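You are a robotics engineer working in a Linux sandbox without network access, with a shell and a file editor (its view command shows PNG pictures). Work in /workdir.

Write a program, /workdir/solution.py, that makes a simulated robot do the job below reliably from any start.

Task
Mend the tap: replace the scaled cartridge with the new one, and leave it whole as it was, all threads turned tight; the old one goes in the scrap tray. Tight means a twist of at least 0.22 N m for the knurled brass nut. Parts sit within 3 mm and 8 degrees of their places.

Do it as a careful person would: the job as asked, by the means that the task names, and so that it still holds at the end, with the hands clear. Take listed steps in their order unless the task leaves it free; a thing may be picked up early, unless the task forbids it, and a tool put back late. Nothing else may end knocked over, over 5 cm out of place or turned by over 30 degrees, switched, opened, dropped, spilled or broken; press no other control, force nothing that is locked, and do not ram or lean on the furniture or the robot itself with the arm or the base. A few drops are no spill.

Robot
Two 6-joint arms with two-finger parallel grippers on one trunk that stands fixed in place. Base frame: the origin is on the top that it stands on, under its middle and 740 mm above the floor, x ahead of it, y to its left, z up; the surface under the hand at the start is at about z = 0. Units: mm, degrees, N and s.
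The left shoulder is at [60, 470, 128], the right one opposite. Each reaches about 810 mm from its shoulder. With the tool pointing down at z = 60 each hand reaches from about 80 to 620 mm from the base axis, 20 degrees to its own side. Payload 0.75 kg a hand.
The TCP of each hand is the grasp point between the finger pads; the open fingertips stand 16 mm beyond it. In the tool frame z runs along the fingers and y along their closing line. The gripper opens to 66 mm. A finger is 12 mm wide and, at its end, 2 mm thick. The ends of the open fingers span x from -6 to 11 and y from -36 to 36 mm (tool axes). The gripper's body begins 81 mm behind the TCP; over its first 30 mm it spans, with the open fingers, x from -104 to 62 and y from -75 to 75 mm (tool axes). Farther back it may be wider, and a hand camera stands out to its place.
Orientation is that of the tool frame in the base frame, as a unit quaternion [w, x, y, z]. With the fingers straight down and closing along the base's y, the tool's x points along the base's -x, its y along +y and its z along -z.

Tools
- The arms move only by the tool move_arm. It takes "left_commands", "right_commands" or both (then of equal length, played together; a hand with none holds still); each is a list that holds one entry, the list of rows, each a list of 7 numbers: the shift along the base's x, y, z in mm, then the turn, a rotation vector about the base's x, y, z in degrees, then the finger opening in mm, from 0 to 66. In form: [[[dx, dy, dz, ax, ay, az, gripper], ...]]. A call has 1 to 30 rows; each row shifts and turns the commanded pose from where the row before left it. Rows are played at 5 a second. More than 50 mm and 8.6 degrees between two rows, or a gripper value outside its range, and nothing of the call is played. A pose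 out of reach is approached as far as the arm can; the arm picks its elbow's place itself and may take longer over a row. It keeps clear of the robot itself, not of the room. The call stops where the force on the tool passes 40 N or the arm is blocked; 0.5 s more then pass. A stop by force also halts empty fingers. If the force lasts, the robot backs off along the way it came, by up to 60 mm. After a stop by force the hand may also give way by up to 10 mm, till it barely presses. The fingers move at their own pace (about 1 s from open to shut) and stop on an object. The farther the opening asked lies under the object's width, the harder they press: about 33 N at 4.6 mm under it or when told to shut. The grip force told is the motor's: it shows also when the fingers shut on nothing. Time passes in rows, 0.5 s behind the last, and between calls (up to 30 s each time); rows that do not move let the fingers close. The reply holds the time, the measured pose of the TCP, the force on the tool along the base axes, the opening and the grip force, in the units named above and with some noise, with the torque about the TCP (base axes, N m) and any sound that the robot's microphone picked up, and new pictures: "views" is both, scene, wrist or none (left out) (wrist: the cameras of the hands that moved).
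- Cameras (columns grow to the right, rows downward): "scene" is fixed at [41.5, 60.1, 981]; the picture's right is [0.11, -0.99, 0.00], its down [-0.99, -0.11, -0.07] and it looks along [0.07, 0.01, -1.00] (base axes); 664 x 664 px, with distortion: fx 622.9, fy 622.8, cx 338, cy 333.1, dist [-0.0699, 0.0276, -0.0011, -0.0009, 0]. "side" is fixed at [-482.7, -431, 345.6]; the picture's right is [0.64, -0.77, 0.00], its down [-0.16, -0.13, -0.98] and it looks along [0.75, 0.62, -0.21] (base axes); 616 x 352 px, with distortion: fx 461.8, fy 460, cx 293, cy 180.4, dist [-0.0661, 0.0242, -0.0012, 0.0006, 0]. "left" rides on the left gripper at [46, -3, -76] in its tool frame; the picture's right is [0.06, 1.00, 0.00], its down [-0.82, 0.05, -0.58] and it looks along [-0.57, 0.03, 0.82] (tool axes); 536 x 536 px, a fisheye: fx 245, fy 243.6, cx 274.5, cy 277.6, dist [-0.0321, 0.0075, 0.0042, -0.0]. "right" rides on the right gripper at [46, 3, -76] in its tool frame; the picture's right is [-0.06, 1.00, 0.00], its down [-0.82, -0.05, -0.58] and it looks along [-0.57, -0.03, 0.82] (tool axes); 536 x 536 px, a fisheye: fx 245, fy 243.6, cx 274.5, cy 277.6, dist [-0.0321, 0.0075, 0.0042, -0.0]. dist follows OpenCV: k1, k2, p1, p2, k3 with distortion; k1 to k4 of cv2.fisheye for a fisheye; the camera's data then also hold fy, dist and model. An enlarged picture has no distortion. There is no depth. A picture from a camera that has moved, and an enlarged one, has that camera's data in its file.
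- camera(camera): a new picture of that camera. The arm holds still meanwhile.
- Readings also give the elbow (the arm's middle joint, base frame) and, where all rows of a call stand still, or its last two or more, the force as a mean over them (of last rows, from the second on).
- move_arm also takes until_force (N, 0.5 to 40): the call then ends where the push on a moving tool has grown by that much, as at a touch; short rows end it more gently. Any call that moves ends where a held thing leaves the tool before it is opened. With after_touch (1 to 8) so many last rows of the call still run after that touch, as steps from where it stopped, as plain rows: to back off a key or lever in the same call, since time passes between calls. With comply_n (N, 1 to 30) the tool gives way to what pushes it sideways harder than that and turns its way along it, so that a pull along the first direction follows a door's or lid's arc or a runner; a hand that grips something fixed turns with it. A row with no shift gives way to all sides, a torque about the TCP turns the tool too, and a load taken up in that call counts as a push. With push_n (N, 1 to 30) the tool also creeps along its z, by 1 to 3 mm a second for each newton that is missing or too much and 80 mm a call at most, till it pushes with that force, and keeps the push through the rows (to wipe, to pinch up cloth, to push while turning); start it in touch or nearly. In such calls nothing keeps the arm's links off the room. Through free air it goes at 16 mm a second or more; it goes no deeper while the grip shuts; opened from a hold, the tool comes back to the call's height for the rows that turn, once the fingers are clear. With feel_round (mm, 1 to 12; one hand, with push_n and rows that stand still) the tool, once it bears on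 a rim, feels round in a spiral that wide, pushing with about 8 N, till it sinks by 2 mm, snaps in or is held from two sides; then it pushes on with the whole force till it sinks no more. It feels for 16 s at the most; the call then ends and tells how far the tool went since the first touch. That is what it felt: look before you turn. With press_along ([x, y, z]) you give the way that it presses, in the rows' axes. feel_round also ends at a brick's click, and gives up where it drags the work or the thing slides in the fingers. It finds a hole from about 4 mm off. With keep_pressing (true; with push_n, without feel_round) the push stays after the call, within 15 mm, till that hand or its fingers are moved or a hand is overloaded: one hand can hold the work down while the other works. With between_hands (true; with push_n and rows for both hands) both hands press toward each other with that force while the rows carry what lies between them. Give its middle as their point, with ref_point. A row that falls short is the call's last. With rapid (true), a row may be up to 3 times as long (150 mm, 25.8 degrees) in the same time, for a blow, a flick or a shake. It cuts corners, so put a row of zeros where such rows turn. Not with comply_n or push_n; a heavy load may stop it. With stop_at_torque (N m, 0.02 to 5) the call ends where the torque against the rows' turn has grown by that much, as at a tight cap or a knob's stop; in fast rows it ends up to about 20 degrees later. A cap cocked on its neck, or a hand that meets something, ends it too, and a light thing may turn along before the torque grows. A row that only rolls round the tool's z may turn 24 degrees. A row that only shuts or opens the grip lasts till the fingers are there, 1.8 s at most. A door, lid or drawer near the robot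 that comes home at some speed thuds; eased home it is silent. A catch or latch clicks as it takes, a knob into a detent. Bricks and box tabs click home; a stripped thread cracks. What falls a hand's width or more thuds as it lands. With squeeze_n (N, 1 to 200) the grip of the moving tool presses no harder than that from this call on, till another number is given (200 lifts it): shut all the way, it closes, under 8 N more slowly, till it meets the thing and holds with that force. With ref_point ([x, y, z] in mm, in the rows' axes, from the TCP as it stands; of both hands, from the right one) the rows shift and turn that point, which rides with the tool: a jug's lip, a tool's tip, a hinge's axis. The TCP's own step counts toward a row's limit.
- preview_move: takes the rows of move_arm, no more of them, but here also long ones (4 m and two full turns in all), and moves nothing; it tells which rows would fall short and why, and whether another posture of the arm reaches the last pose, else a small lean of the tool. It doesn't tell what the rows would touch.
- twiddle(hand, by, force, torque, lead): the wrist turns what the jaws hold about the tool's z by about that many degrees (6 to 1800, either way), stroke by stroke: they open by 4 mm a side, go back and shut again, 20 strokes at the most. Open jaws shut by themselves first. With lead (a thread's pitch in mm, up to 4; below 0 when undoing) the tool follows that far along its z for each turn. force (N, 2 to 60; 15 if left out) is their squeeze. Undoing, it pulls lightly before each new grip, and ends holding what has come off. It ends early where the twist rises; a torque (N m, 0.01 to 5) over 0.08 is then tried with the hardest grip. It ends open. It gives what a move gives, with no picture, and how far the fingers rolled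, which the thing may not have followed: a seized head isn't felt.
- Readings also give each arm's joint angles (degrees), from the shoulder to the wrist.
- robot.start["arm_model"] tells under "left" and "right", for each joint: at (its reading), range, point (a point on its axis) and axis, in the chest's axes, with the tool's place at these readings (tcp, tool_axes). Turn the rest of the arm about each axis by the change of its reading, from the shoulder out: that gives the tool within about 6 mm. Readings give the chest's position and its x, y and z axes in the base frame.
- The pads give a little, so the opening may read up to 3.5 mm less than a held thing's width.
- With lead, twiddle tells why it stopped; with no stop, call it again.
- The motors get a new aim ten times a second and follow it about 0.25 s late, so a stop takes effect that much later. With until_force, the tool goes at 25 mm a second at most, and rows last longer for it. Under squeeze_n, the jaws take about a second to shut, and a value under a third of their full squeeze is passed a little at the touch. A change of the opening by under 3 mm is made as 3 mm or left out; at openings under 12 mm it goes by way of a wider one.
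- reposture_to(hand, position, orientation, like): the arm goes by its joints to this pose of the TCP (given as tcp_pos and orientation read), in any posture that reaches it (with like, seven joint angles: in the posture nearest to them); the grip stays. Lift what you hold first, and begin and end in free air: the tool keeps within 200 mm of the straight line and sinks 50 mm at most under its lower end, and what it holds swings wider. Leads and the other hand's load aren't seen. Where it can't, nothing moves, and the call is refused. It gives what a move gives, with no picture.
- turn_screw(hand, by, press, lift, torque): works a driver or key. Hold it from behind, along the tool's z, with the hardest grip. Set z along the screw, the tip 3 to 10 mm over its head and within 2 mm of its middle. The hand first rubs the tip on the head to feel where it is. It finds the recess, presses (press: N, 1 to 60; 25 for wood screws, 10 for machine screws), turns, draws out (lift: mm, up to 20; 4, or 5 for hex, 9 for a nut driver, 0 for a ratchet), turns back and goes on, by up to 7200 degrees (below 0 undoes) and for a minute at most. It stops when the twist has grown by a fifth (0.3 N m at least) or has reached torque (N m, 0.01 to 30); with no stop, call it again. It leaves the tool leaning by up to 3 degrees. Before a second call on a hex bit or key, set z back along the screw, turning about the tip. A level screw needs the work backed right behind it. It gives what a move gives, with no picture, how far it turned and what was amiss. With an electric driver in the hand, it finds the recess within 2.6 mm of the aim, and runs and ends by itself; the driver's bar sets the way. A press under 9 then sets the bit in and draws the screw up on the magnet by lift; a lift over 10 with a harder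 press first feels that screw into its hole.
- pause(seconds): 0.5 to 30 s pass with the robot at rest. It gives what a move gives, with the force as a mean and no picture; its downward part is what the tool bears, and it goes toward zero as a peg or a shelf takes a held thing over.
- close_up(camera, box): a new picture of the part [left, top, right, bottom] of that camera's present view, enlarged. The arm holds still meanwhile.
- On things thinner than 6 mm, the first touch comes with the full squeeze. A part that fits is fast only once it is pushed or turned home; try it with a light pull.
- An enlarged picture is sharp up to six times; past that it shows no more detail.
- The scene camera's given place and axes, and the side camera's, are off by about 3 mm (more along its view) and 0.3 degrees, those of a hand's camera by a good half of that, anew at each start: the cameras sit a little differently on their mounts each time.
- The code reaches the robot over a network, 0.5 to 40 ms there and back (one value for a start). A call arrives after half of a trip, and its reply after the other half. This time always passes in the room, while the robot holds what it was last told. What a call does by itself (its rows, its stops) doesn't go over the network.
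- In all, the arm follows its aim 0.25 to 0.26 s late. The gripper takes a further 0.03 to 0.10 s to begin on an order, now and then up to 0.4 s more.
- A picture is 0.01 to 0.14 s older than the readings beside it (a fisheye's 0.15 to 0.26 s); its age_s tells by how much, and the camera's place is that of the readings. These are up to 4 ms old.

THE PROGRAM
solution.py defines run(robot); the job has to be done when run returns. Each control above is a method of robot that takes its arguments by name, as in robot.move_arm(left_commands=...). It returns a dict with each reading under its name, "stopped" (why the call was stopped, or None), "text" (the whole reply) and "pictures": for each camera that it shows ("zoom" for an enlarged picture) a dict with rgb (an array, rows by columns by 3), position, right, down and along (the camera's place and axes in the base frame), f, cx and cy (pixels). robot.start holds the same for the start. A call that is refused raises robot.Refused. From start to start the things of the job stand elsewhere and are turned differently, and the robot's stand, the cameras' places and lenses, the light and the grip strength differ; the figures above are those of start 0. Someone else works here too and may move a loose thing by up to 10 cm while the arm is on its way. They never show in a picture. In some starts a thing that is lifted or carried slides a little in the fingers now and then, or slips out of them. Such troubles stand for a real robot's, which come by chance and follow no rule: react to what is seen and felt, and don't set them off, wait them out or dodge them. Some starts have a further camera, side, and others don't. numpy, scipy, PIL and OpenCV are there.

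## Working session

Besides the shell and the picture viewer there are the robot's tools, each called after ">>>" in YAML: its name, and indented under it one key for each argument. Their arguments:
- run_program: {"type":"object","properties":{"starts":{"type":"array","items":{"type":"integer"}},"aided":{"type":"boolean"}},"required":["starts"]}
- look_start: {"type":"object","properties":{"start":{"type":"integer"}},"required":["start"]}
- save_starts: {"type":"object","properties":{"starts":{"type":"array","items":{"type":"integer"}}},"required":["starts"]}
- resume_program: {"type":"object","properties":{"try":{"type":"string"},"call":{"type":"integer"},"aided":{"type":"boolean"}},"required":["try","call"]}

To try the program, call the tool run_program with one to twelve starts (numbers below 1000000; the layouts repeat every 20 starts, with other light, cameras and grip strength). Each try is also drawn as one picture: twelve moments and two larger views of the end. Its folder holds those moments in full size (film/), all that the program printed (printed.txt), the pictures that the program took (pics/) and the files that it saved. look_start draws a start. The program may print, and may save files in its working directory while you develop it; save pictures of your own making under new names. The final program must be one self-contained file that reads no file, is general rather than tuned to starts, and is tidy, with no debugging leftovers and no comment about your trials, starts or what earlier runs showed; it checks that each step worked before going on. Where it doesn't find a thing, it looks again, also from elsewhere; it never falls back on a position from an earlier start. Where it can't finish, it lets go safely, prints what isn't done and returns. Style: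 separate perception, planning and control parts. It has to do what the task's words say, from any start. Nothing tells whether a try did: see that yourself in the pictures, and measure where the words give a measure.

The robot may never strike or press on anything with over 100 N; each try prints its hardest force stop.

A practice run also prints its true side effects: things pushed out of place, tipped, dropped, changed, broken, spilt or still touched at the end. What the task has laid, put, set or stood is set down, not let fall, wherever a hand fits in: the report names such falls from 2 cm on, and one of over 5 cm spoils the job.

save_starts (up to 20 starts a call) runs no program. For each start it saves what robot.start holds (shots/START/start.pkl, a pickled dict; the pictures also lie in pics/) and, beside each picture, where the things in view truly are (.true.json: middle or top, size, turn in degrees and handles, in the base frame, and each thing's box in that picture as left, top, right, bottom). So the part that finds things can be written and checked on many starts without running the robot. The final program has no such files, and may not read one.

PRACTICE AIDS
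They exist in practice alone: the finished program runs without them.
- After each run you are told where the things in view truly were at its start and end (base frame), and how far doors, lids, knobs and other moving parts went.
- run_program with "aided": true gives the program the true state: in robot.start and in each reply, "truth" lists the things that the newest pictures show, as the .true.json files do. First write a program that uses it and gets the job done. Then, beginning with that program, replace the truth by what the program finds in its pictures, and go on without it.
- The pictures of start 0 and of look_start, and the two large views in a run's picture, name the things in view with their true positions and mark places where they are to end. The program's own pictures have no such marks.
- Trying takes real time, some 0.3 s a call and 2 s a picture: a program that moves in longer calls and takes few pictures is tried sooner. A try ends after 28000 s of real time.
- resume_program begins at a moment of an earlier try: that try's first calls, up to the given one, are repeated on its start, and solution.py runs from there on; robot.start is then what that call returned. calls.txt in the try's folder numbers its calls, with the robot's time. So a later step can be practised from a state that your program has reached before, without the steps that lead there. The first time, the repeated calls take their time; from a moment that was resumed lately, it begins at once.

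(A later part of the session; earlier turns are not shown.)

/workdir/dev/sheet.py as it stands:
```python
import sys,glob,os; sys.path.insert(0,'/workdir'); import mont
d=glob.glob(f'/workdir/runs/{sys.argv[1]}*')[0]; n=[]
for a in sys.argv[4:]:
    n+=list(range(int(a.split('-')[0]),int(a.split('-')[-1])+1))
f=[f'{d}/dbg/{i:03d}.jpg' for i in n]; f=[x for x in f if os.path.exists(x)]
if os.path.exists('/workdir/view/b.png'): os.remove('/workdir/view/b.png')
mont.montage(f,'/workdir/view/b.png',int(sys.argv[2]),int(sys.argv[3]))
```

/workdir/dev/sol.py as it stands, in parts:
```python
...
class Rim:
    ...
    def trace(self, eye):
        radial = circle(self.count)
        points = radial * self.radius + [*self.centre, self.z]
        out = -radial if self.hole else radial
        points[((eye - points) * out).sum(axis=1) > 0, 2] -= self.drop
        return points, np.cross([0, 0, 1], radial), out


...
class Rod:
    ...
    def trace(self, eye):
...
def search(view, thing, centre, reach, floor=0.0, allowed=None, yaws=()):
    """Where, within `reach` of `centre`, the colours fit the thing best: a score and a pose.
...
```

```bash
cd /workdir; sed -n '/^fit the nut/,/^fit the dome/p' runs/055_start139/log.txt | grep -v "settle\|set_fingers\|search" | cut -c1-150 | tail -22; python - <<'E'
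import glob,re,numpy as np
for d in sorted(glob.glob('runs/05[0245]_*')):
    T=open(d+'/trace.txt').read().splitlines()
    idx=[i for i,l in enumerate(T) if 'stop_at_torque' in l]
    if not idx: continue
    M=lambda l: float(re.search(r'Mz(-?[\d.]+)',l).group(1))
    free=[M(T[i]) for i in idx if 'torque grew' not in T[i]]
    j=idx[-1]+1; seq=[]
    while j<len(T):
        if ' n3 ' in T[j] and ' w0 ' in T[j]: seq.append(M(T[j]))
        elif seq: break
        j+=1
    print(d[5:],'free',np.round(np.median(free),2),max(free),'stop',M(T[idx[-1]]),'final',seq[-5:],len(seq))
E
```

```text
   #105 t355 match nut s0.73 [118.1 221.1  -0.7] y98.1 t0.2 d[-1.4  0.5 -0.3 -0.1 -0.2 -0. ]
   #106 t367 match nut s0.82 [218.1  94.2 148.7] y-166.8 t0.5 d[ 1.4  0.5 -0.3  0.1 -0.1 -0. ]
   #107 t367 match tap s0.87 [220.3  96.8   0. ] y0.6 t0.2 d[ 0.4  0.3  0.  -0.1  0.1  0.1]
   cal [-1.6 -0.4  0.   4.   0.6  1.8] [ 0.7 -0.2  0.4] [-0.1 -0.5 -0.5] [219.9  96.5   0. ] y0.4 t0.0 res [-0.4 -0.3 -0. ] 1.0
    c249 touch_down x3 [221.4  97.7 103.7] y24 o46.8 M-0.04 under [220.3  97.1  76.3]
    c250 roll[150.0] x1 [220.2  96.7 102.9] y-125 o46.8 M0.12 under [221.   98.4  75.6]
    c252 roll[-149.2] x1 [219.2  95.2  97. ] y22 o65.8 M-0.05 under [217.8  94.6  69.6]
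    c257 roll[180.0] x1 [221.8  97.8 101.8] y-156 o46.8 M0.14 under [223.2  98.7  74.4]
    c259 roll[-179.7] x1 [219.6  97.5  98.8] y22 o65.8 M-0.05 under [218.7  97.   71.4]
    c262 roll[180.0] x1 [221.9  97.5 101.7] y-155 o47.0 M0.12 under [222.7  99.3  74.4]
    c264 roll[-178.6] x1 [221.2  96.  107.6] y22 o66.0 M-0.03 under [219.4  96.4  80.2]
    c267 roll[180.0] x1 [223.4  98.4 101.1] y-156 o46.3 M0.04 under [225.   99.2  73.8]
    c269 roll[-179.4] x1 [216.5  97.9 102.7] y22 o66.0 M-0.07 under [215.4  97.4  75.3]
    c276 roll[180.0] x1 [223.3  98.7 101.1] y-156 o46.6 M0.15 under [224.5  99.2  73.7]
    c278 roll[-179.4] x1 [220.6 100.8 102.2] y22 o66.0 M-0.05 under [219.2 100.2  74.8]
    c283 roll[180.0] x1 [222.1  98.  100.8] y-155 o46.8 M0.08 under [223.5  98.8  73.5]
    c285 roll[-179.0] x1 [215.8  96.9 106.6] y22 o65.8 M-0.07 under [214.1  97.4  79.3]
    c290 t463.3 !! stopped in row 7 (left hand): the torque grew by the amount asked; the commanded pose is now the measured one / None {'stop_at_torq
    c290 roll[180.0] x1 [218.6  98.7 101.4] y-29 o45.4 M-0.33 under [217.1  99.5  74. ]
    c292 roll[-51.6] x1 [219.   97.3 101.4] y23 o66.0 M-0.05 under [217.7  96.7  74. ]
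   #108 t474 match nut s0.64 [219.9  96.8  71.9] y0.4 t0.2 d[-0.1  0.3 -0.1 -0.1  0.1  0. ]
fit the dome cover
050_start100 free 0.09 0.09 stop -0.46 final [0.24, 0.25, 0.43, 0.57] 4
050_start102 free 0.11 0.13 stop -0.39 final [0.42, 0.61] 2
050_start103 free 0.1 0.13 stop -0.36 final [0.42, 0.59] 2
050_start93 free 0.09 0.09 stop -0.23 final [0.35, 0.31, 0.07, 0.16, 0.47] 8
050_start94 free 0.09 0.1 stop -0.36 final [0.4, 0.46] 2
050_start95 free 0.09 0.12 stop -0.21 final [0.29, 0.27, 0.18, 0.41, 0.54] 7
050_start96 free 0.08 0.09 stop -0.27 final [0.08, 0.14, 0.26, 0.43, 0.49] 10
050_start97 free 0.08 0.13 stop -0.25 final [0.27, 0.35, 0.42, 0.59] 4
050_start98 free 0.08 0.15 stop -0.25 final [0.34, 0.22, 0.05, 0.42, 0.52] 8
050_start99 free 0.09 0.1 stop -0.26 final [0.24, 0.05, 0.19, 0.33, 0.45] 10
052_start104 free 0.08 0.12 stop -0.26 final [0.3, 0.37, 0.54] 3
052_start106 free 0.11 0.13 stop -0.67 final [0.14, 0.21, 0.49] 3
052_start107 free 0.14 0.18 stop -0.37 final [0.42, 0.51] 2
052_start108 free 0.1 0.12 stop -0.24 final [0.19, 0.24, 0.33, 0.41, 0.49] 9
052_start109 free 0.1 0.11 stop -0.26 final [0.31, 0.39, 0.52] 3
052_start110 free 0.1 0.13 stop -0.36 final [0.35, 0.25, 0.1, 0.38, 0.5] 5
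052_start111 free 0.1 0.1 stop -0.37 final [0.06, 0.26, 0.38, 0.53] 4
052_start112 free 0.09 0.11 stop -0.28 final [0.07, 0.19, 0.36, 0.45, 0.57] 6
052_start113 free 0.1 0.11 stop -0.33 final [0.34, 0.4, 0.5] 3
052_start114 free 0.09 0.13 stop -0.27 final [0.16, 0.35, 0.43, 0.51] 4
052_start115 free 0.1 0.11 stop -0.26 final [0.35, 0.3, 0.15, 0.44, 0.54] 7
054_start116 free 0.09 0.12 stop -0.22 final [0.34, 0.37, 0.49] 3
054_start117 free 0.1 0.12 stop -0.24 final [0.27, 0.38, 0.46] 3
054_start118 free 0.1 0.14 stop -0.26 final [0.14, 0.05, 0.39, 0.44, 0.61] 9
054_start119 free 0.07 0.13 stop -0.2 final [0.59] 1
054_start120 free 0.09 0.12 stop -0.39 final [0.12, 0.34, 0.46] 3
054_start121 free 0.09 0.1 stop -0.24 final [0.32, 0.37, 0.47] 3
054_start122 free 0.09 0.11 stop -0.22 final [0.33, 0.29, 0.43, 0.47] 4
054_start123 free 0.14 0.14 stop -0.36 final [0.42, 0.35, 0.17, 0.34, 0.48] 6
054_start124 free 0.11 0.15 stop -0.27 final [0.33, 0.44] 2
054_start125 free 0.11 0.12 stop -0.34 final [0.44] 1
054_start126 free 0.07 0.09 stop -0.25 final [0.31, 0.38, 0.46] 3
054_start127 free 0.08 0.14 stop -0.24 final [0.31, 0.43] 2
055_start128 free 0.1 0.12 stop -0.36 final [0.44, 0.57] 2
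055_start129 free 0.1 0.14 stop -0.51 final [0.43, 0.59] 2
055_start130 free 0.14 0.15 stop -0.29 final [0.23, 0.34, 0.41, 0.49] 4
055_start131 free 0.09 0.15 stop -0.27 final [0.3, 0.46] 2
055_start132 free 0.09 0.12 stop -0.31 final [0.1, 0.16, 0.34, 0.39, 0.48] 5
055_start133 free 0.09 0.11 stop -0.26 final [0.32, 0.24, 0.04, 0.45, 0.57] 9
055_start134 free 0.09 0.12 stop -0.31 final [0.32, 0.38, 0.48] 3
055_start135 free 0.11 0.12 stop -0.33 final [0.06, 0.09, 0.33, 0.44, 0.5] 5
055_start136 free 0.07 0.08 stop -0.22 final [0.28, 0.37, 0.48] 3
055_start137 free 0.12 0.15 stop -0.26 final [0.3, 0.35, 0.47] 3
055_start138 free 0.08 0.12 stop -0.26 final [0.31, 0.32, 0.19, 0.1, 0.5] 7
055_start139 free 0.11 0.17 stop -0.32 final [0.37, 0.47] 2
```

>>> run_program:
  starts: [140,141,142,143,144,145,146,147,148,149,150,151]

```text
start 140: the program ran to its end; ended at 578 s after 345 calls; force stops 0; side effects: none; picture: runs/056_start140/film.png
truly, at the start (base frame, mm): cartridge middle [201.0, -24.0, 43.0], turned 81.0 degrees; chrome dome cover middle [121.0, 50.0, 87.0], turned -180.0 degrees; chrome tap lever middle [121.0, 82.0, 135.0], turned 180.0 degrees; scrap tray top [183.0, -117.0, 4.0], turned -2.0 degrees; tap leaflet middle [416.0, 16.0, 133.0], turned -100.0 degrees; scrap tray middle [183.0, -117.0, 15.0], turned -2.0 degrees
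truly, at the end (base frame, mm): cartridge middle [121.0, 49.0, 91.0], turned -178.0 degrees; chrome dome cover middle [121.0, 50.0, 87.0], turned -178.0 degrees; chrome tap lever middle [122.0, 82.0, 135.0], turned 179.0 degrees; scaled cartridge middle [183.0, -122.0, 47.0], turned 159.0 degrees; scrap tray top [183.0, -117.0, 4.0], turned -2.0 degrees
The tap is mended.

start 141: the program ran to its end; ended at 683 s after 134 calls; force stops 0; side effects: none; picture: runs/056_start141/film.png
truly, at the start (base frame, mm): cartridge middle [251.0, -23.0, 43.0], turned 18.0 degrees; chrome dome cover middle [121.0, 0.0, 87.0], turned -180.0 degrees; chrome tap lever middle [121.0, 32.0, 135.0], turned 180.0 degrees; scrap tray top [68.0, -247.0, 4.0], turned -55.0 degrees; tap leaflet middle [428.0, 90.0, 133.0], turned -96.0 degrees; scrap tray middle [68.0, -247.0, 15.0], turned -55.0 degrees
truly, at the end (base frame, mm): cartridge middle [251.0, -23.0, 43.0], turned 18.0 degrees; chrome dome cover middle [121.0, 0.0, 87.0], turned 180.0 degrees; chrome tap lever middle [120.0, 32.0, 135.0], turned -178.0 degrees; scrap tray top [68.0, -247.0, 4.0], turned -55.0 degrees; scrap tray middle [68.0, -247.0, 15.0], turned -55.0 degrees
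  the lever does not show on the tap
Stopped: the lever is nowhere to be seen. Not done: take off the lever; take off the dome cover; take off the nut; take off the ring; put the scaled cartridge into the scrap tray; fit the new cartridge; fit the ring; fit the nut; fit the dome cover; fit the lever; move the hands clear.

start 142: the program ran to its end; ended at 632 s after 393 calls; force stops 0; side effects: none; picture: runs/056_start142/film.png
truly, at the start (base frame, mm): cartridge middle [120.0, -122.0, 43.0], turned -86.0 degrees; chrome dome cover middle [271.0, 50.0, 87.0], turned -180.0 degrees; chrome tap lever middle [271.0, 82.0, 135.0], turned -180.0 degrees; scrap tray top [248.0, -272.0, 4.0], turned -91.0 degrees; scrap tray middle [248.0, -272.0, 15.0], turned -91.0 degrees; tap leaflet middle [577.0, 22.0, 133.0], turned -102.0 degrees
truly, at the end (base frame, mm): cartridge middle [271.0, 49.0, 91.0], turned 178.0 degrees; chrome dome cover middle [271.0, 50.0, 87.0], turned -180.0 degrees; chrome tap lever middle [271.0, 82.0, 135.0], turned 179.0 degrees; scaled cartridge middle [248.0, -272.0, 47.0], turned 140.0 degrees; scrap tray top [248.0, -272.0, 4.0], turned -91.0 degrees; scrap tray middle [248.0, -272.0, 15.0], turned -91.0 degrees
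  the ring does not stand where it was
The tap is mended.

start 143: the program ran to its end; ended at 612 s after 354 calls; force stops 0; side effects: none; picture: runs/056_start143/film.png
truly, at the start (base frame, mm): cartridge middle [189.0, -22.0, 43.0], turned 65.0 degrees; chrome dome cover middle [221.0, 100.0, 87.0], turned -180.0 degrees; chrome tap lever middle [221.0, 132.0, 135.0], turned 180.0 degrees; scrap tray top [258.0, -172.0, 4.0], turned -111.0 degrees; tap leaflet middle [522.0, 313.0, 133.0], turned -108.0 degrees; scrap tray middle [258.0, -172.0, 15.0], turned -111.0 degrees
truly, at the end (base frame, mm): cartridge middle [221.0, 99.0, 91.0], turned 180.0 degrees; chrome dome cover middle [221.0, 100.0, 87.0], turned 167.0 degrees; chrome tap lever middle [221.0, 132.0, 135.0], turned 180.0 degrees; scaled cartridge middle [261.0, -172.0, 47.0], turned 149.0 degrees; scrap tray top [258.0, -172.0, 4.0], turned -111.0 degrees; tap leaflet middle [522.0, 313.0, 133.0], turned -108.0 degrees; scrap tray middle [258.0, -172.0, 15.0], turned -111.0 degrees
  the left arm stopped: stopped in row 13 (left hand): the held thing left the tool; the commanded pose is now the measured one
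The tap is mended.

start 144: the program ran to its end; ended at 644 s after 396 calls; force stops 0; side effects: none; picture: runs/056_start144/film.png
truly, at the start (base frame, mm): cartridge middle [280.0, -47.0, 43.0], turned -145.0 degrees; chrome dome cover middle [221.0, 50.0, 87.0], turned -180.0 degrees; chrome tap lever middle [221.0, 82.0, 135.0], turned -180.0 degrees; scrap tray top [211.0, -273.0, 4.0], turned -92.0 degrees; tap leaflet middle [439.0, 258.0, 133.0], turned -83.0 degrees; scrap tray middle [211.0, -273.0, 15.0], turned -92.0 degrees
truly, at the end (base frame, mm): cartridge middle [221.0, 49.0, 91.0], turned -180.0 degrees; chrome dome cover middle [221.0, 50.0, 87.0], turned 180.0 degrees; chrome tap lever middle [221.0, 82.0, 135.0], turned 180.0 degrees; scaled cartridge middle [211.0, -276.0, 47.0], turned 141.0 degrees; scrap tray top [211.0, -273.0, 4.0], turned -92.0 degrees; tap leaflet middle [439.0, 258.0, 133.0], turned -83.0 degrees; scrap tray middle [211.0, -273.0, 15.0], turned -92.0 degrees
The tap is mended.

start 145: the program ran to its end; ended at 594 s after 363 calls; force stops 0; side effects: none; picture: runs/056_start145/film.png
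truly, at the start (base frame, mm): cartridge middle [119.0, -29.0, 43.0], turned -45.0 degrees; chrome dome cover middle [271.0, 100.0, 87.0], turned -180.0 degrees; chrome tap lever middle [271.0, 132.0, 135.0], turned 180.0 degrees; scrap tray top [377.0, -146.0, 4.0], turned -125.0 degrees; scrap tray middle [377.0, -146.0, 15.0], turned -125.0 degrees; tap leaflet middle [488.0, 309.0, 133.0], turned -99.0 degrees
truly, at the end (base frame, mm): cartridge middle [271.0, 99.0, 91.0], turned 179.0 degrees; chrome dome cover middle [271.0, 100.0, 87.0], turned 179.0 degrees; chrome tap lever middle [270.0, 132.0, 135.0], turned -179.0 degrees; scaled cartridge middle [378.0, -148.0, 47.0], turned 130.0 degrees; scrap tray top [377.0, -146.0, 4.0], turned -125.0 degrees; tap leaflet middle [488.0, 309.0, 133.0], turned -99.0 degrees
The tap is mended.

start 146: the program ran to its end; ended at 614 s after 387 calls; force stops 0; side effects: none; picture: runs/056_start146/film.png
truly, at the start (base frame, mm): cartridge middle [158.0, -1.0, 43.0], turned -128.0 degrees; chrome dome cover middle [121.0, 100.0, 87.0], turned -180.0 degrees; chrome tap lever middle [121.0, 132.0, 135.0], turned 180.0 degrees; scrap tray top [123.0, -162.0, 4.0], turned -89.0 degrees; tap leaflet middle [460.0, 332.0, 133.0], turned -69.0 degrees
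truly, at the end (base frame, mm): cartridge middle [121.0, 99.0, 91.0], turned -179.0 degrees; chrome dome cover middle [121.0, 100.0, 87.0], turned -174.0 degrees; chrome tap lever middle [120.0, 132.0, 135.0], turned -179.0 degrees; scaled cartridge middle [122.0, -164.0, 47.0], turned 170.0 degrees; scrap tray top [123.0, -162.0, 4.0], turned -89.0 degrees; tap leaflet middle [460.0, 332.0, 133.0], turned -69.0 degrees
The tap is mended.

start 147: the program ran to its end; ended at 582 s after 354 calls; force stops 0; side effects: none; picture: runs/056_start147/film.png
truly, at the start (base frame, mm): cartridge middle [194.0, -145.0, 43.0], turned 36.0 degrees; chrome dome cover middle [221.0, 0.0, 87.0], turned -180.0 degrees; chrome tap lever middle [221.0, 32.0, 135.0], turned 180.0 degrees; scrap tray top [224.0, -308.0, 4.0], turned -108.0 degrees; tap leaflet middle [441.0, 103.0, 133.0], turned -108.0 degrees; scrap tray middle [224.0, -308.0, 15.0], turned -108.0 degrees
truly, at the end (base frame, mm): cartridge middle [221.0, -1.0, 91.0], turned 180.0 degrees; chrome dome cover middle [221.0, 0.0, 87.0], turned 179.0 degrees; chrome tap lever middle [222.0, 32.0, 135.0], turned 179.0 degrees; scaled cartridge middle [223.0, -307.0, 47.0], turned 130.0 degrees; scrap tray top [224.0, -308.0, 4.0], turned -108.0 degrees; scrap tray middle [224.0, -308.0, 15.0], turned -108.0 degrees
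The tap is mended.

start 148: the program ran to its end; ended at 598 s after 372 calls; force stops 0; side effects: none; picture: runs/056_start148/film.png
truly, at the start (base frame, mm): cartridge middle [149.0, 88.0, 43.0], turned -117.0 degrees; chrome dome cover middle [271.0, 100.0, 87.0], turned -180.0 degrees; chrome tap lever middle [271.0, 132.0, 135.0], turned -180.0 degrees; scrap tray top [267.0, -133.0, 4.0], turned -81.0 degrees; tap leaflet middle [495.0, 309.0, 133.0], turned -90.0 degrees; scrap tray middle [267.0, -133.0, 15.0], turned -81.0 degrees
truly, at the end (base frame, mm): cartridge middle [271.0, 99.0, 91.0], turned -179.0 degrees; chrome dome cover middle [271.0, 100.0, 87.0], turned 179.0 degrees; chrome tap lever middle [270.0, 132.0, 135.0], turned -178.0 degrees; scaled cartridge middle [265.0, -135.0, 47.0], turned 150.0 degrees; scrap tray top [267.0, -133.0, 4.0], turned -81.0 degrees; tap leaflet middle [495.0, 309.0, 133.0], turned -90.0 degrees
The tap is mended.

start 149: the program ran to its end; ended at 615 s after 370 calls; force stops 0; side effects: none; picture: runs/056_start149/film.png
truly, at the start (base frame, mm): cartridge middle [207.0, 20.0, 43.0], turned 7.0 degrees; chrome dome cover middle [271.0, 100.0, 87.0], turned -180.0 degrees; chrome tap lever middle [271.0, 132.0, 135.0], turned -180.0 degrees; scrap tray top [349.0, -110.0, 4.0], turned 83.0 degrees; scrap tray middle [349.0, -110.0, 15.0], turned 83.0 degrees; tap leaflet middle [609.0, 193.0, 133.0], turned -96.0 degrees
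truly, at the end (base frame, mm): cartridge middle [271.0, 98.0, 91.0], turned 179.0 degrees; chrome dome cover middle [271.0, 100.0, 87.0], turned -180.0 degrees; chrome tap lever middle [270.0, 132.0, 135.0], turned -179.0 degrees; scaled cartridge middle [347.0, -113.0, 47.0], turned 141.0 degrees; scrap tray top [349.0, -110.0, 4.0], turned 83.0 degrees
The tap is mended.

start 150: the program ran to its end; ended at 622 s after 381 calls; force stops 0; side effects: none; picture: runs/056_start150/film.png
truly, at the start (base frame, mm): cartridge middle [302.0, 137.0, 43.0], turned 23.0 degrees; chrome dome cover middle [171.0, 100.0, 87.0], turned -180.0 degrees; chrome tap lever middle [171.0, 132.0, 135.0], turned 180.0 degrees; scrap tray top [116.0, -171.0, 4.0], turned 125.0 degrees; tap leaflet middle [464.0, 115.0, 133.0], turned -90.0 degrees
truly, at the end (base frame, mm): cartridge middle [171.0, 99.0, 91.0], turned 179.0 degrees; chrome dome cover middle [171.0, 100.0, 87.0], turned -169.0 degrees; chrome tap lever middle [172.0, 132.0, 135.0], turned 179.0 degrees; scaled cartridge middle [117.0, -178.0, 47.0], turned 170.0 degrees; scrap tray top [116.0, -171.0, 4.0], turned 125.0 degrees
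The tap is mended.

start 151: the program ran to its end; ended at 645 s after 392 calls; force stops 0; side effects: none; picture: runs/056_start151/film.png
truly, at the start (base frame, mm): cartridge middle [5.0, -92.0, 43.0], turned 13.0 degrees; chrome dome cover middle [171.0, 50.0, 87.0], turned -180.0 degrees; chrome tap lever middle [171.0, 82.0, 135.0], turned -180.0 degrees; scrap tray top [276.0, -134.0, 4.0], turned -55.0 degrees; tap leaflet middle [446.0, 267.0, 133.0], turned -82.0 degrees; scrap tray middle [276.0, -134.0, 15.0], turned -55.0 degrees
truly, at the end (base frame, mm): cartridge middle [171.0, 49.0, 91.0], turned 179.0 degrees; chrome dome cover middle [171.0, 50.0, 87.0], turned 169.0 degrees; chrome tap lever middle [170.0, 82.0, 135.0], turned -179.0 degrees; scaled cartridge middle [275.0, -134.0, 47.0], turned 150.0 degrees; scrap tray top [276.0, -134.0, 4.0], turned -55.0 degrees; tap leaflet middle [446.0, 267.0, 133.0], turned -82.0 degrees
The tap is mended.
```

```bash
cd /workdir; head -42 runs/056_start141/log.txt | cut -c1-170; grep -c likeness runs/056_start141/log.txt; python dev/sheet.py 056_start141 4 400 5-12
```

```text
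find the things
   #0 t7 search leaflet (radial,330) s0.93 [341.3  89.3   0. ] y-96.0 t0.0
   #1 t7 search tap (radial,420) s0.79 [124.  -8.   0.] y-0.0 t0.0
   #2 t7 search scrap tray (radial,420) s0.98 [  73.7 -253.     0. ] y124.0 t0.0
   #3 t7 search new cartridge (radial,420) s0.87 [257.  -32.2   0. ] y-0.0 t0.0
   #4 t18 match FINGERS s0.79 [ 1.2 -0.4  4.5] y-0.2 t0.1 d[ 1.2 -0.4  4.5  0.1  0.  -0.2]
   #5 t18 search tap (fisheye,80) s0.84 [124.   8.   0.] y-6.0 t0.0
   #6 t18 match BOARD s0.93 [124.7  11.3   2.6] y-3.3 t0.8 d[ 0.3  3.3  2.6 -0.1 -0.8  2.7]
   #7 t18 match tap s0.72 [124.8  11.7   1.1] y-3.1 t1.2 d[ 0.   0.5 -1.5  1.3  0.5  0.2]
   cal [-0.4 -1.3  1.   0.2  1.4 -0.4] [ 0.4  3.5 -3.1] [-0. -0. -0.] [123.3  -4.5   0. ] y-3.1 t0.0 res [ 0. -0.  0.] 0.0
   #8 t21 match tap s0.71 [126.1  -4.6  -0.6] y-3.2 t0.3 d[ 2.8  0.  -0.6 -0.3  0.2 -0.1]
   cal [-1.3 -1.2  1.   0.   1.3 -3.6] [ 0.4  3.5 -3.1] [-0. -0. -0.] [123.2  -3.1   0. ] y-0.8 t0.0 res [-0.2 -0.4  0.2] 0.4
   #9 t24 match tap s0.84 [124.3  -4.3   2.7] y-0.8 t0.3 d[ 1.  -1.2  2.7 -0.  -0.3 -0.1]
   cal [-1.3 -0.3  0.1  0.3  1.5 -3.7] [ 0.4  3.5 -3.1] [-0.5 -0.1 -0.2] [123.7   0.2   0. ] y-0.8 t0.0 res [ 0.1  0.3 -0.3] 0.9
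   #10 t30 match tap s0.86 [125.   -2.    0.1] y-0.8 t0.1 d[ 1.4 -2.2  0.1 -0.1 -0.  -0.1]
   cal [-1.2 -0.3  0.2  0.2  1.4 -3.2] [ 0.4  3.5 -3.1] [ 0.  -0.4 -0.6] [123.6  -0.6   0. ] y-1.2 t0.0 res [-0.   0.3 -0.1] 1.1
take off the lever
   #11 t41 match FINGERS s0.69 [ 0.6 -0.1 -2.4] y0.1 t0.1 d[ 0.6 -0.1 -2.4 -0.1  0.   0.1]
   #12 t41 search tap (fisheye,80) s0.66 [111.6 -24.6   0. ] y6.0 t0.0
   #13 t41 match BOARD s0.81 [112.1 -24.   11.3] y3.2 t3.2 d[ 0.6  0.6 11.3 -1.1  3.  -2.8]
   #14 t41 match tap s0.72 [111.9 -25.5   8.5] y3.4 t3.4 d[-0.1 -1.4 -2.9 -2.  -1.7  0.1]
   cal [-2.2  0.2 -0.1 -1.9  2.7 -6.8] [-0.  0.  0.] [ 0.1  0.  -0. ] [123.6  -0.6   0. ] y-1.2 t0.0 res [ 0.1 -0.  -0. ] 0.1
   #15 t44 match tap s0.69 [121.6  -2.6   1.4] y-0.9 t0.3 d[-1.9 -2.   1.4  0.1 -0.3  0.3]
   cal [-2.5 -0.1  0.5 -1.5  2.4 -7. ] [-0.  0.  0.] [ 0.6  0.4 -0. ] [123.6  -0.6   0. ] y-1.2 t0.0 res [ 1.2  0.5 -0.5] 1.2
   #16 t48 match tap s0.78 [131.1   2.6  -0.4] y-0.7 t0.1 d[ 7.5  3.3 -0.4  0.1  0.1  0.4]
   cal [-1.8  0.2  0.1 -1.8  2.1 -6.2] [-0.  0.  0.] [ 1.5 -0.5 -1. ] [123.6  -0.6   0. ] y-1.2 t0.0 res [-1.  -0.9  0.7] 2.1
   #17 t53 match tap s0.43 [131.1  -4.5   0.3] y0.7 t1.1 d[ 7.7 -3.7  0.3 -0.9  0.6  1.8]
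   #18 t56 match lever s0.27 [126.1   1.1 114.5] y-3.8 t0.0 d[ 2.5  1.8 -2.5  0.  -0.  -2.6]
   #19 t56 match lever s0.37 [126.    1.6 113.5] y-0.7 t3.8 d[ 2.4  2.3 -3.5  0.2  3.8  0.4]
   #20 t56 match lever s0.36 [127.4   1.7 118.1] y-2.2 t3.9 d[ 3.8  2.4 -3.9 -1.9  3.4 -1.1]
   #21 t56 match lever s0.27 [127.3  -2.4 127. ] y-1.6 t2.8 d[ 3.8 -1.7  0.   1.1  2.6 -0.4]
   #22 t56 match lever s0.27 [128.   -1.2 132.4] y0.0 t4.6 d[ 4.4 -0.4  0.4 -0.2  4.6  1.2]
   #23 t56 match lever s0.30 [125.9  -0.2 140.8] y-0.6 t6.0 d[ 2.4  0.4  3.8 -1.8  5.7  0.5]
  the lever does not show on the tap
    c29 set_fingers[60.6] x1 [122.9  -0.6 188.8] y-91 o61.2 M-0.06
    c31 set_fingers[81.2] x1 [122.9  -0.6 190.5] y-91 o66.1 M-0.06
   #24 t62 match lever s0.26 [125.3   2.1 115.6] y-1.8 t0.2 d[ 1.7  2.8 -1.4 -0.   0.2 -0.7]
   #25 t62 match lever s0.47 [125.2   3.2 120.2] y-0.2 t8.7 d[1.6 3.9 3.2 1.  8.6 1. ]
   #26 t62 match lever s0.41 [125.4   2.8 120.9] y-1.6 t6.8 d[ 1.7  3.4 -1.1 -2.4  6.4 -0.6]
   #27 t62 match lever s0.46 [126.3   2.4 128.6] y-1.3 t5.6 d[ 2.6  3.1  1.6 -3.6  4.2 -0.3]
   #28 t62 match lever s0.38 [126.4   0.2 129.7] y-1.6 t5.4 d[ 2.8  0.9 -2.3 -4.4  3.2 -0.6]
   #29 t62 match lever s0.39 [126.5   0.  130.2] y-2.0 t6.2 d[ 3.   0.7 -6.8 -5.7  2.4 -0.9]
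14
```

View /workdir/view/b.png

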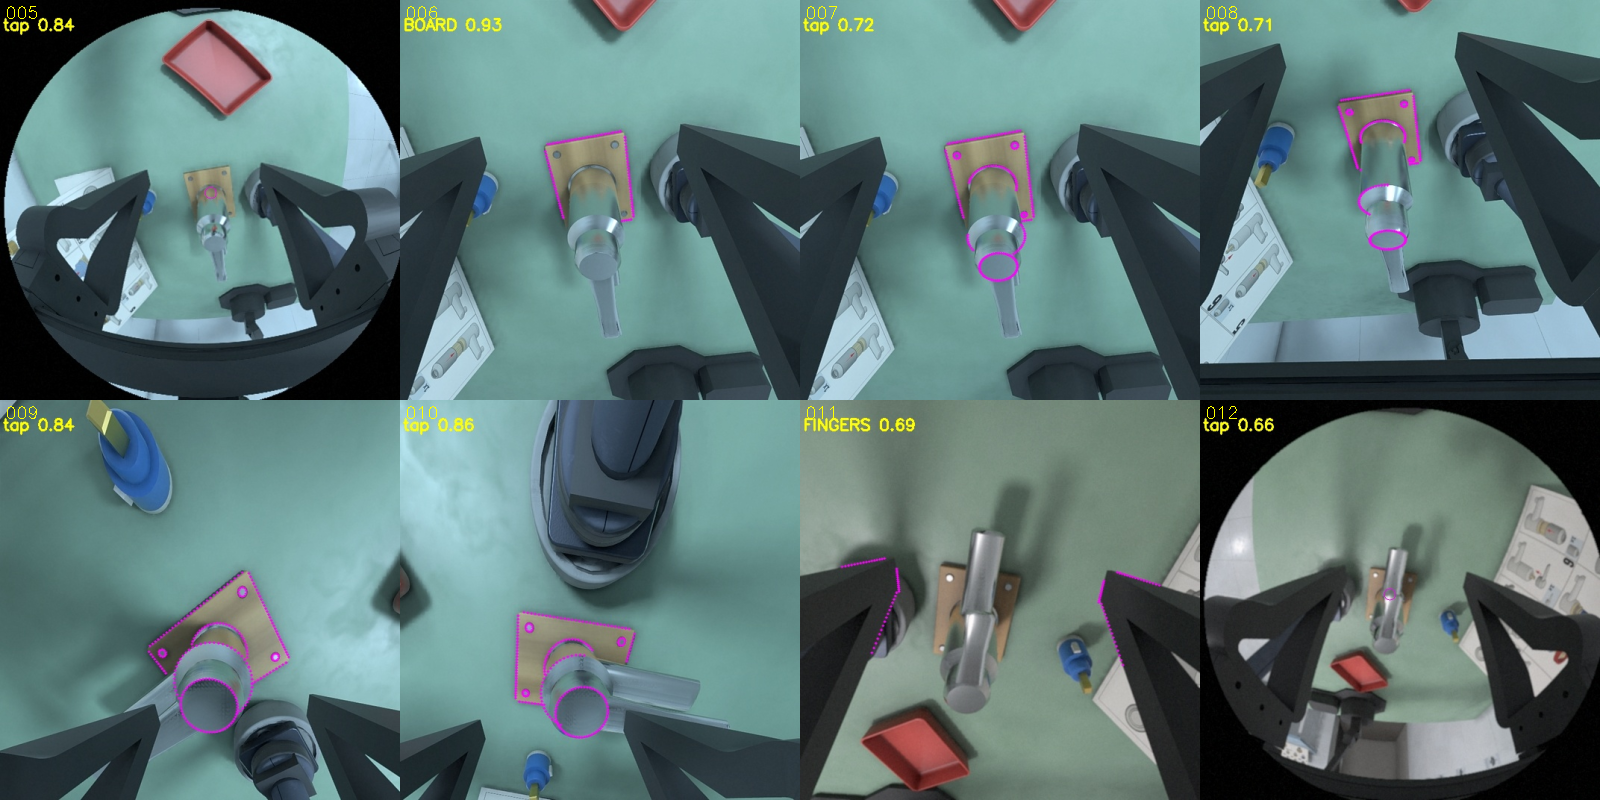

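```bash
cd /workdir; wc -l src/*.py; ls runs | tail -5; cat src/f1_hand.py
```

```text
   136 src/a_head.py
   226 src/c1_shapes.py
   144 src/c2_things.py
   243 src/d1_view.py
    28 src/d2_lug.py
    97 src/d3_fallen.py
   113 src/e1_arm.py
   267 src/e2_bench.py
    84 src/e3_leaning.py
   209 src/f1_hand.py
    59 src/f2_crew.py
   264 src/g1_scout.py
   406 src/g2_job.py
  2276 total
056_start147
056_start148
056_start149
056_start150
056_start151
# ======================================================================================
# Control
# ======================================================================================

# How far each joint hangs beyond its command, and how far it trails it either way by friction.
SAG = np.array([0, 0.8, 0.55, 0, 0.1, 0])
DEAD_BAND = np.array([0.24, 0.58, 0.37, 0.08, 0.04, 0.24])
TOO_CLOSE = "the arm would meet the robot's body"


def pushing(force):
    """The options of a move during which the hand pushes straight down."""
    return {"push_n": force, "press_along": [0, 0, -1]}


class Hand:
    """Moves one hand and takes its pictures. Poses are true ones, as far as they are known."""

    def __init__(self, robot, side):
        self.robot, self.side = robot, side
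        self.arm = Arm(robot.start, side)
        self.lens = View(robot.start["pictures"][side])
        self.table_colour = None
        self.slack = np.zeros(6)  # by how much the command leads each joint
        self.width = OPEN  # the opening that is asked for
        self.load, self.held = None, None  # the part in the fingers and its pose in the tool frame
        self.snapped = False  # whether a part has been heard to snap home
        self.note(robot.start)

    def note(self, reply):
        tool = read_tool(reply, self.side)
        angles = np.array(reply[f"{self.side}_joint angles"])[self.arm.moving]
        self.joints = self.arm.solve(tool, angles)
        self.pose = self.arm.forward(self.joints + self.arm.offsets)
        self.opening = reply[f"{self.side}_opening"]
        self.torque = reply[f"{self.side}_wrist_torque"] @ tool[:3, 2]
        self.reply = reply
        self.snapped |= "snap" in str(reply.get("heard"))

    def command(self, joints):
        """The commanded pose at which the arm has these joint angles."""
        return self.arm.forward(joints + self.slack - SAG)

    @property
    def roll_axis(self):
        return self.command(self.joints)[:3, 2]

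    @property
    def load_pose(self):
        return self.pose @ self.held

    @property
    def underside(self):
        points = gripper_underside(self.opening)
        return np.vstack([points, hull(self.load, self.held)]) if self.load else points

    # Pictures

    def look(self, point=None, half=125):
        """A picture from this hand: the whole view, or the part of it round a point enlarged."""
        if point is None:
            picture = self.robot.camera(camera=self.side)["pictures"][self.side]
        else:
            middle = self.lens.pixels(carry(inverse(self.pose @ self.arm.mount), point))
            corner = np.clip(middle - half, 0, self.lens.size - 2 * half - 1).astype(int)
            frame_box = [*corner.tolist(), *(corner + 2 * half).tolist()]
            picture = self.robot.close_up(camera=self.side, box=frame_box)["pictures"]["zoom"]
        view = View(picture)
        view.joints = self.arm.solve(view.pose @ inverse(self.arm.given_mount), self.joints)
        view.table_colour = self.table_colour
        self.joints = view.joints
        self.place(view)
        for edges, within in finger_wedges(self.opening):
            edges, within = (carry(inverse(self.arm.mount), points) for points in (edges, within))
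            normals = np.cross(edges[:, 0], edges[:, 1])
            view.blind.append(normals * np.sign(normals @ within)[:, None])
        return view

    def measure_mount(self):
        """Find where the camera sits on the hand from where it sees the open fingers."""
        view = self.look(self.pose[:3, 3])
        view.pose, view.blind = self.arm.given_mount, []
        seen = match(view, FINGERS, np.eye(4), spread(2, 2, 3, 0.15, 0.15, 0.15))
        if seen.support > 0.7:
            self.arm.mount = self.arm.finger_mount = inverse(seen.pose) @ view.pose

    def place(self, view):
        """Give the hand and its latest view the poses that the present calibration tells."""
        self.pose = self.arm.forward(view.joints + self.arm.offsets)
        view.pose = self.pose @ self.arm.mount

    # Moves by position

    def orders(self, steps):
        """These steps of shift and turn in the form that the robot takes."""
        return {f"{self.side}_commands": [[[*map(float, step), self.width] for step in steps]]}

    def send(self, steps, **options):
        """Have one call play these steps; tell why it was stopped, if it was."""
        before = self.joints
        reply = self.robot.move_arm(**self.orders(steps), **options)
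        self.note(reply)
        moved = self.joints - before
        self.slack = np.where(np.abs(moved) > 0.2, np.sign(moved) * DEAD_BAND, self.slack)
        return reply["stopped"] or (TOO_CLOSE if TOO_CLOSE in reply["text"] else None)

    def play(self, steps, **options):
        """Play any number of steps, of any length."""
        rows = []
        for step in steps:
            pieces = int(max(np.linalg.norm(step[:3]) / 48, np.linalg.norm(step[3:]) / 8.4)) + 1
            rows += [step / pieces] * pieces
        for first in range(0, len(rows), 30):
            stop = self.send(rows[first:first + 30], **options)
            if stop:
                raise Mishap(f"the {self.side} arm stopped: {stop}")

    def can_follow(self, poses):
        """Ask the robot whether it can take the tool through these poses."""
        joints = [self.joints]
        for target in poses:
            joints.append(self.arm.solve(target, joints[-1] + self.arm.offsets) - self.arm.offsets)
        commands = [self.command(each) for each in joints]
        reply = self.robot.preview_move(**self.orders(map(step_between, commands, commands[1:])))
        return "every row is in reach" in reply["text"]

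    def follow(self, poses):
        """Go through these poses, leading each joint by the play that it has to take up."""
        arm, joints = self.arm, self.joints
        commands = [self.command(joints)]
        for target in poses:
            ahead = arm.solve(target, joints + arm.offsets) - arm.offsets
            self.slack = np.clip(self.slack + 4 * (ahead - joints), -DEAD_BAND, DEAD_BAND)
            commands.append(self.command(ahead))
            joints = ahead
        lead = joints + self.slack
        self.play([*map(step_between, commands, commands[1:]), STILL, STILL])
        self.slack = np.clip(lead - self.joints, -DEAD_BAND, DEAD_BAND)

    def glide(self, target, pace=15.0):
        """Go straight to a pose near by, at most `pace` mm to a row."""
        start = self.pose
        step = step_between(start, target)
        rows = int(max(np.linalg.norm(step[:3]) / pace, np.linalg.norm(step[3:]) / 7)) + 1
        self.follow([stepped(start, step * (row + 1) / rows) for row in range(rows)])

    def rise(self, height, pace=15.0):
        self.glide(upright(z=height) @ self.pose, pace)

    def settle(self, target, within=1.0, lever=0.0, within_height=2.0, sink=np.inf):
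        """Correct the pose until the point `lever` beyond the TCP is this near to its aim.

        With `sink` the hand comes down by so much at a time. That leaves the joints bearing
        downward, so that the hand does not swerve when it goes on by feel.
        """
        tip = upright(z=lever)
        for attempt in range(12):
            miss = step_between(self.pose @ tip, target @ tip)
            ease = 1 + 0.05 * attempt
            turned = np.linalg.norm(miss[3:]) > 0.7 * ease
            if (not turned and np.linalg.norm(miss[:2]) < within * ease
                    and abs(miss[2]) < within_height * ease):
                return
            miss[3:] *= turned
            miss[2] = max(miss[2], -sink)
            self.glide(stepped(self.pose @ tip, 0.92 * miss) @ inverse(tip))
        if np.abs(step_between(self.pose, target)).max() > 5:
            raise Mishap(f"the {self.side} hand does not get to its aim")

    def set_fingers(self, width):
        self.width = float(min(width, OPEN))
        self.play([STILL] * 2)

    # Moves by feel

    def press(self, force, rows=5):
        """Creep down, by 2 mm a second for each newton short of this force."""
        self.play([STILL] * rows, **pushing(force))

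    def touch_down(self):
        """Lower the hand gently until it comes no farther."""
        for count in range(12):
            height = self.pose[2, 3]
            self.press(3, rows=8)
            if count and height - self.pose[2, 3] < 3:
                return
        raise Mishap("nothing is felt under the hand")

    def stir(self, drift, swing, radius=3.5):
        """Push lightly while going round in a spiral, and swinging about the fingers' axis.

        The middle of the spiral moves by `drift`.
        """
        row = np.arange(30)
        reach = np.minimum(radius * row / 20, radius) * (row < 29)
        path = np.zeros((30, 6))
        path[:, 0], path[:, 1] = reach * np.cos(row * np.pi / 4), reach * np.sin(row * np.pi / 4)
        path[:, :2] += np.outer(np.minimum(row / 6, 1), drift)
        path[:, 3:] = np.outer(swing * row / 29 * np.sin(row * 2 * np.pi / 14.5), self.roll_axis)
        self.play(np.diff(path, axis=0), **pushing(2))

    def roll(self, angle, pace=22.0, **options):
        """Turn clockwise, as seen from the wrist, about the fingers' axis; tell how far it went."""
        before = self.joints[5]
        rows = int(abs(angle) / pace) + 1
        self.send([np.r_[0, 0, 0, self.roll_axis * angle / rows]] * rows, **options)
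        return abs(self.joints[5] - before)
```

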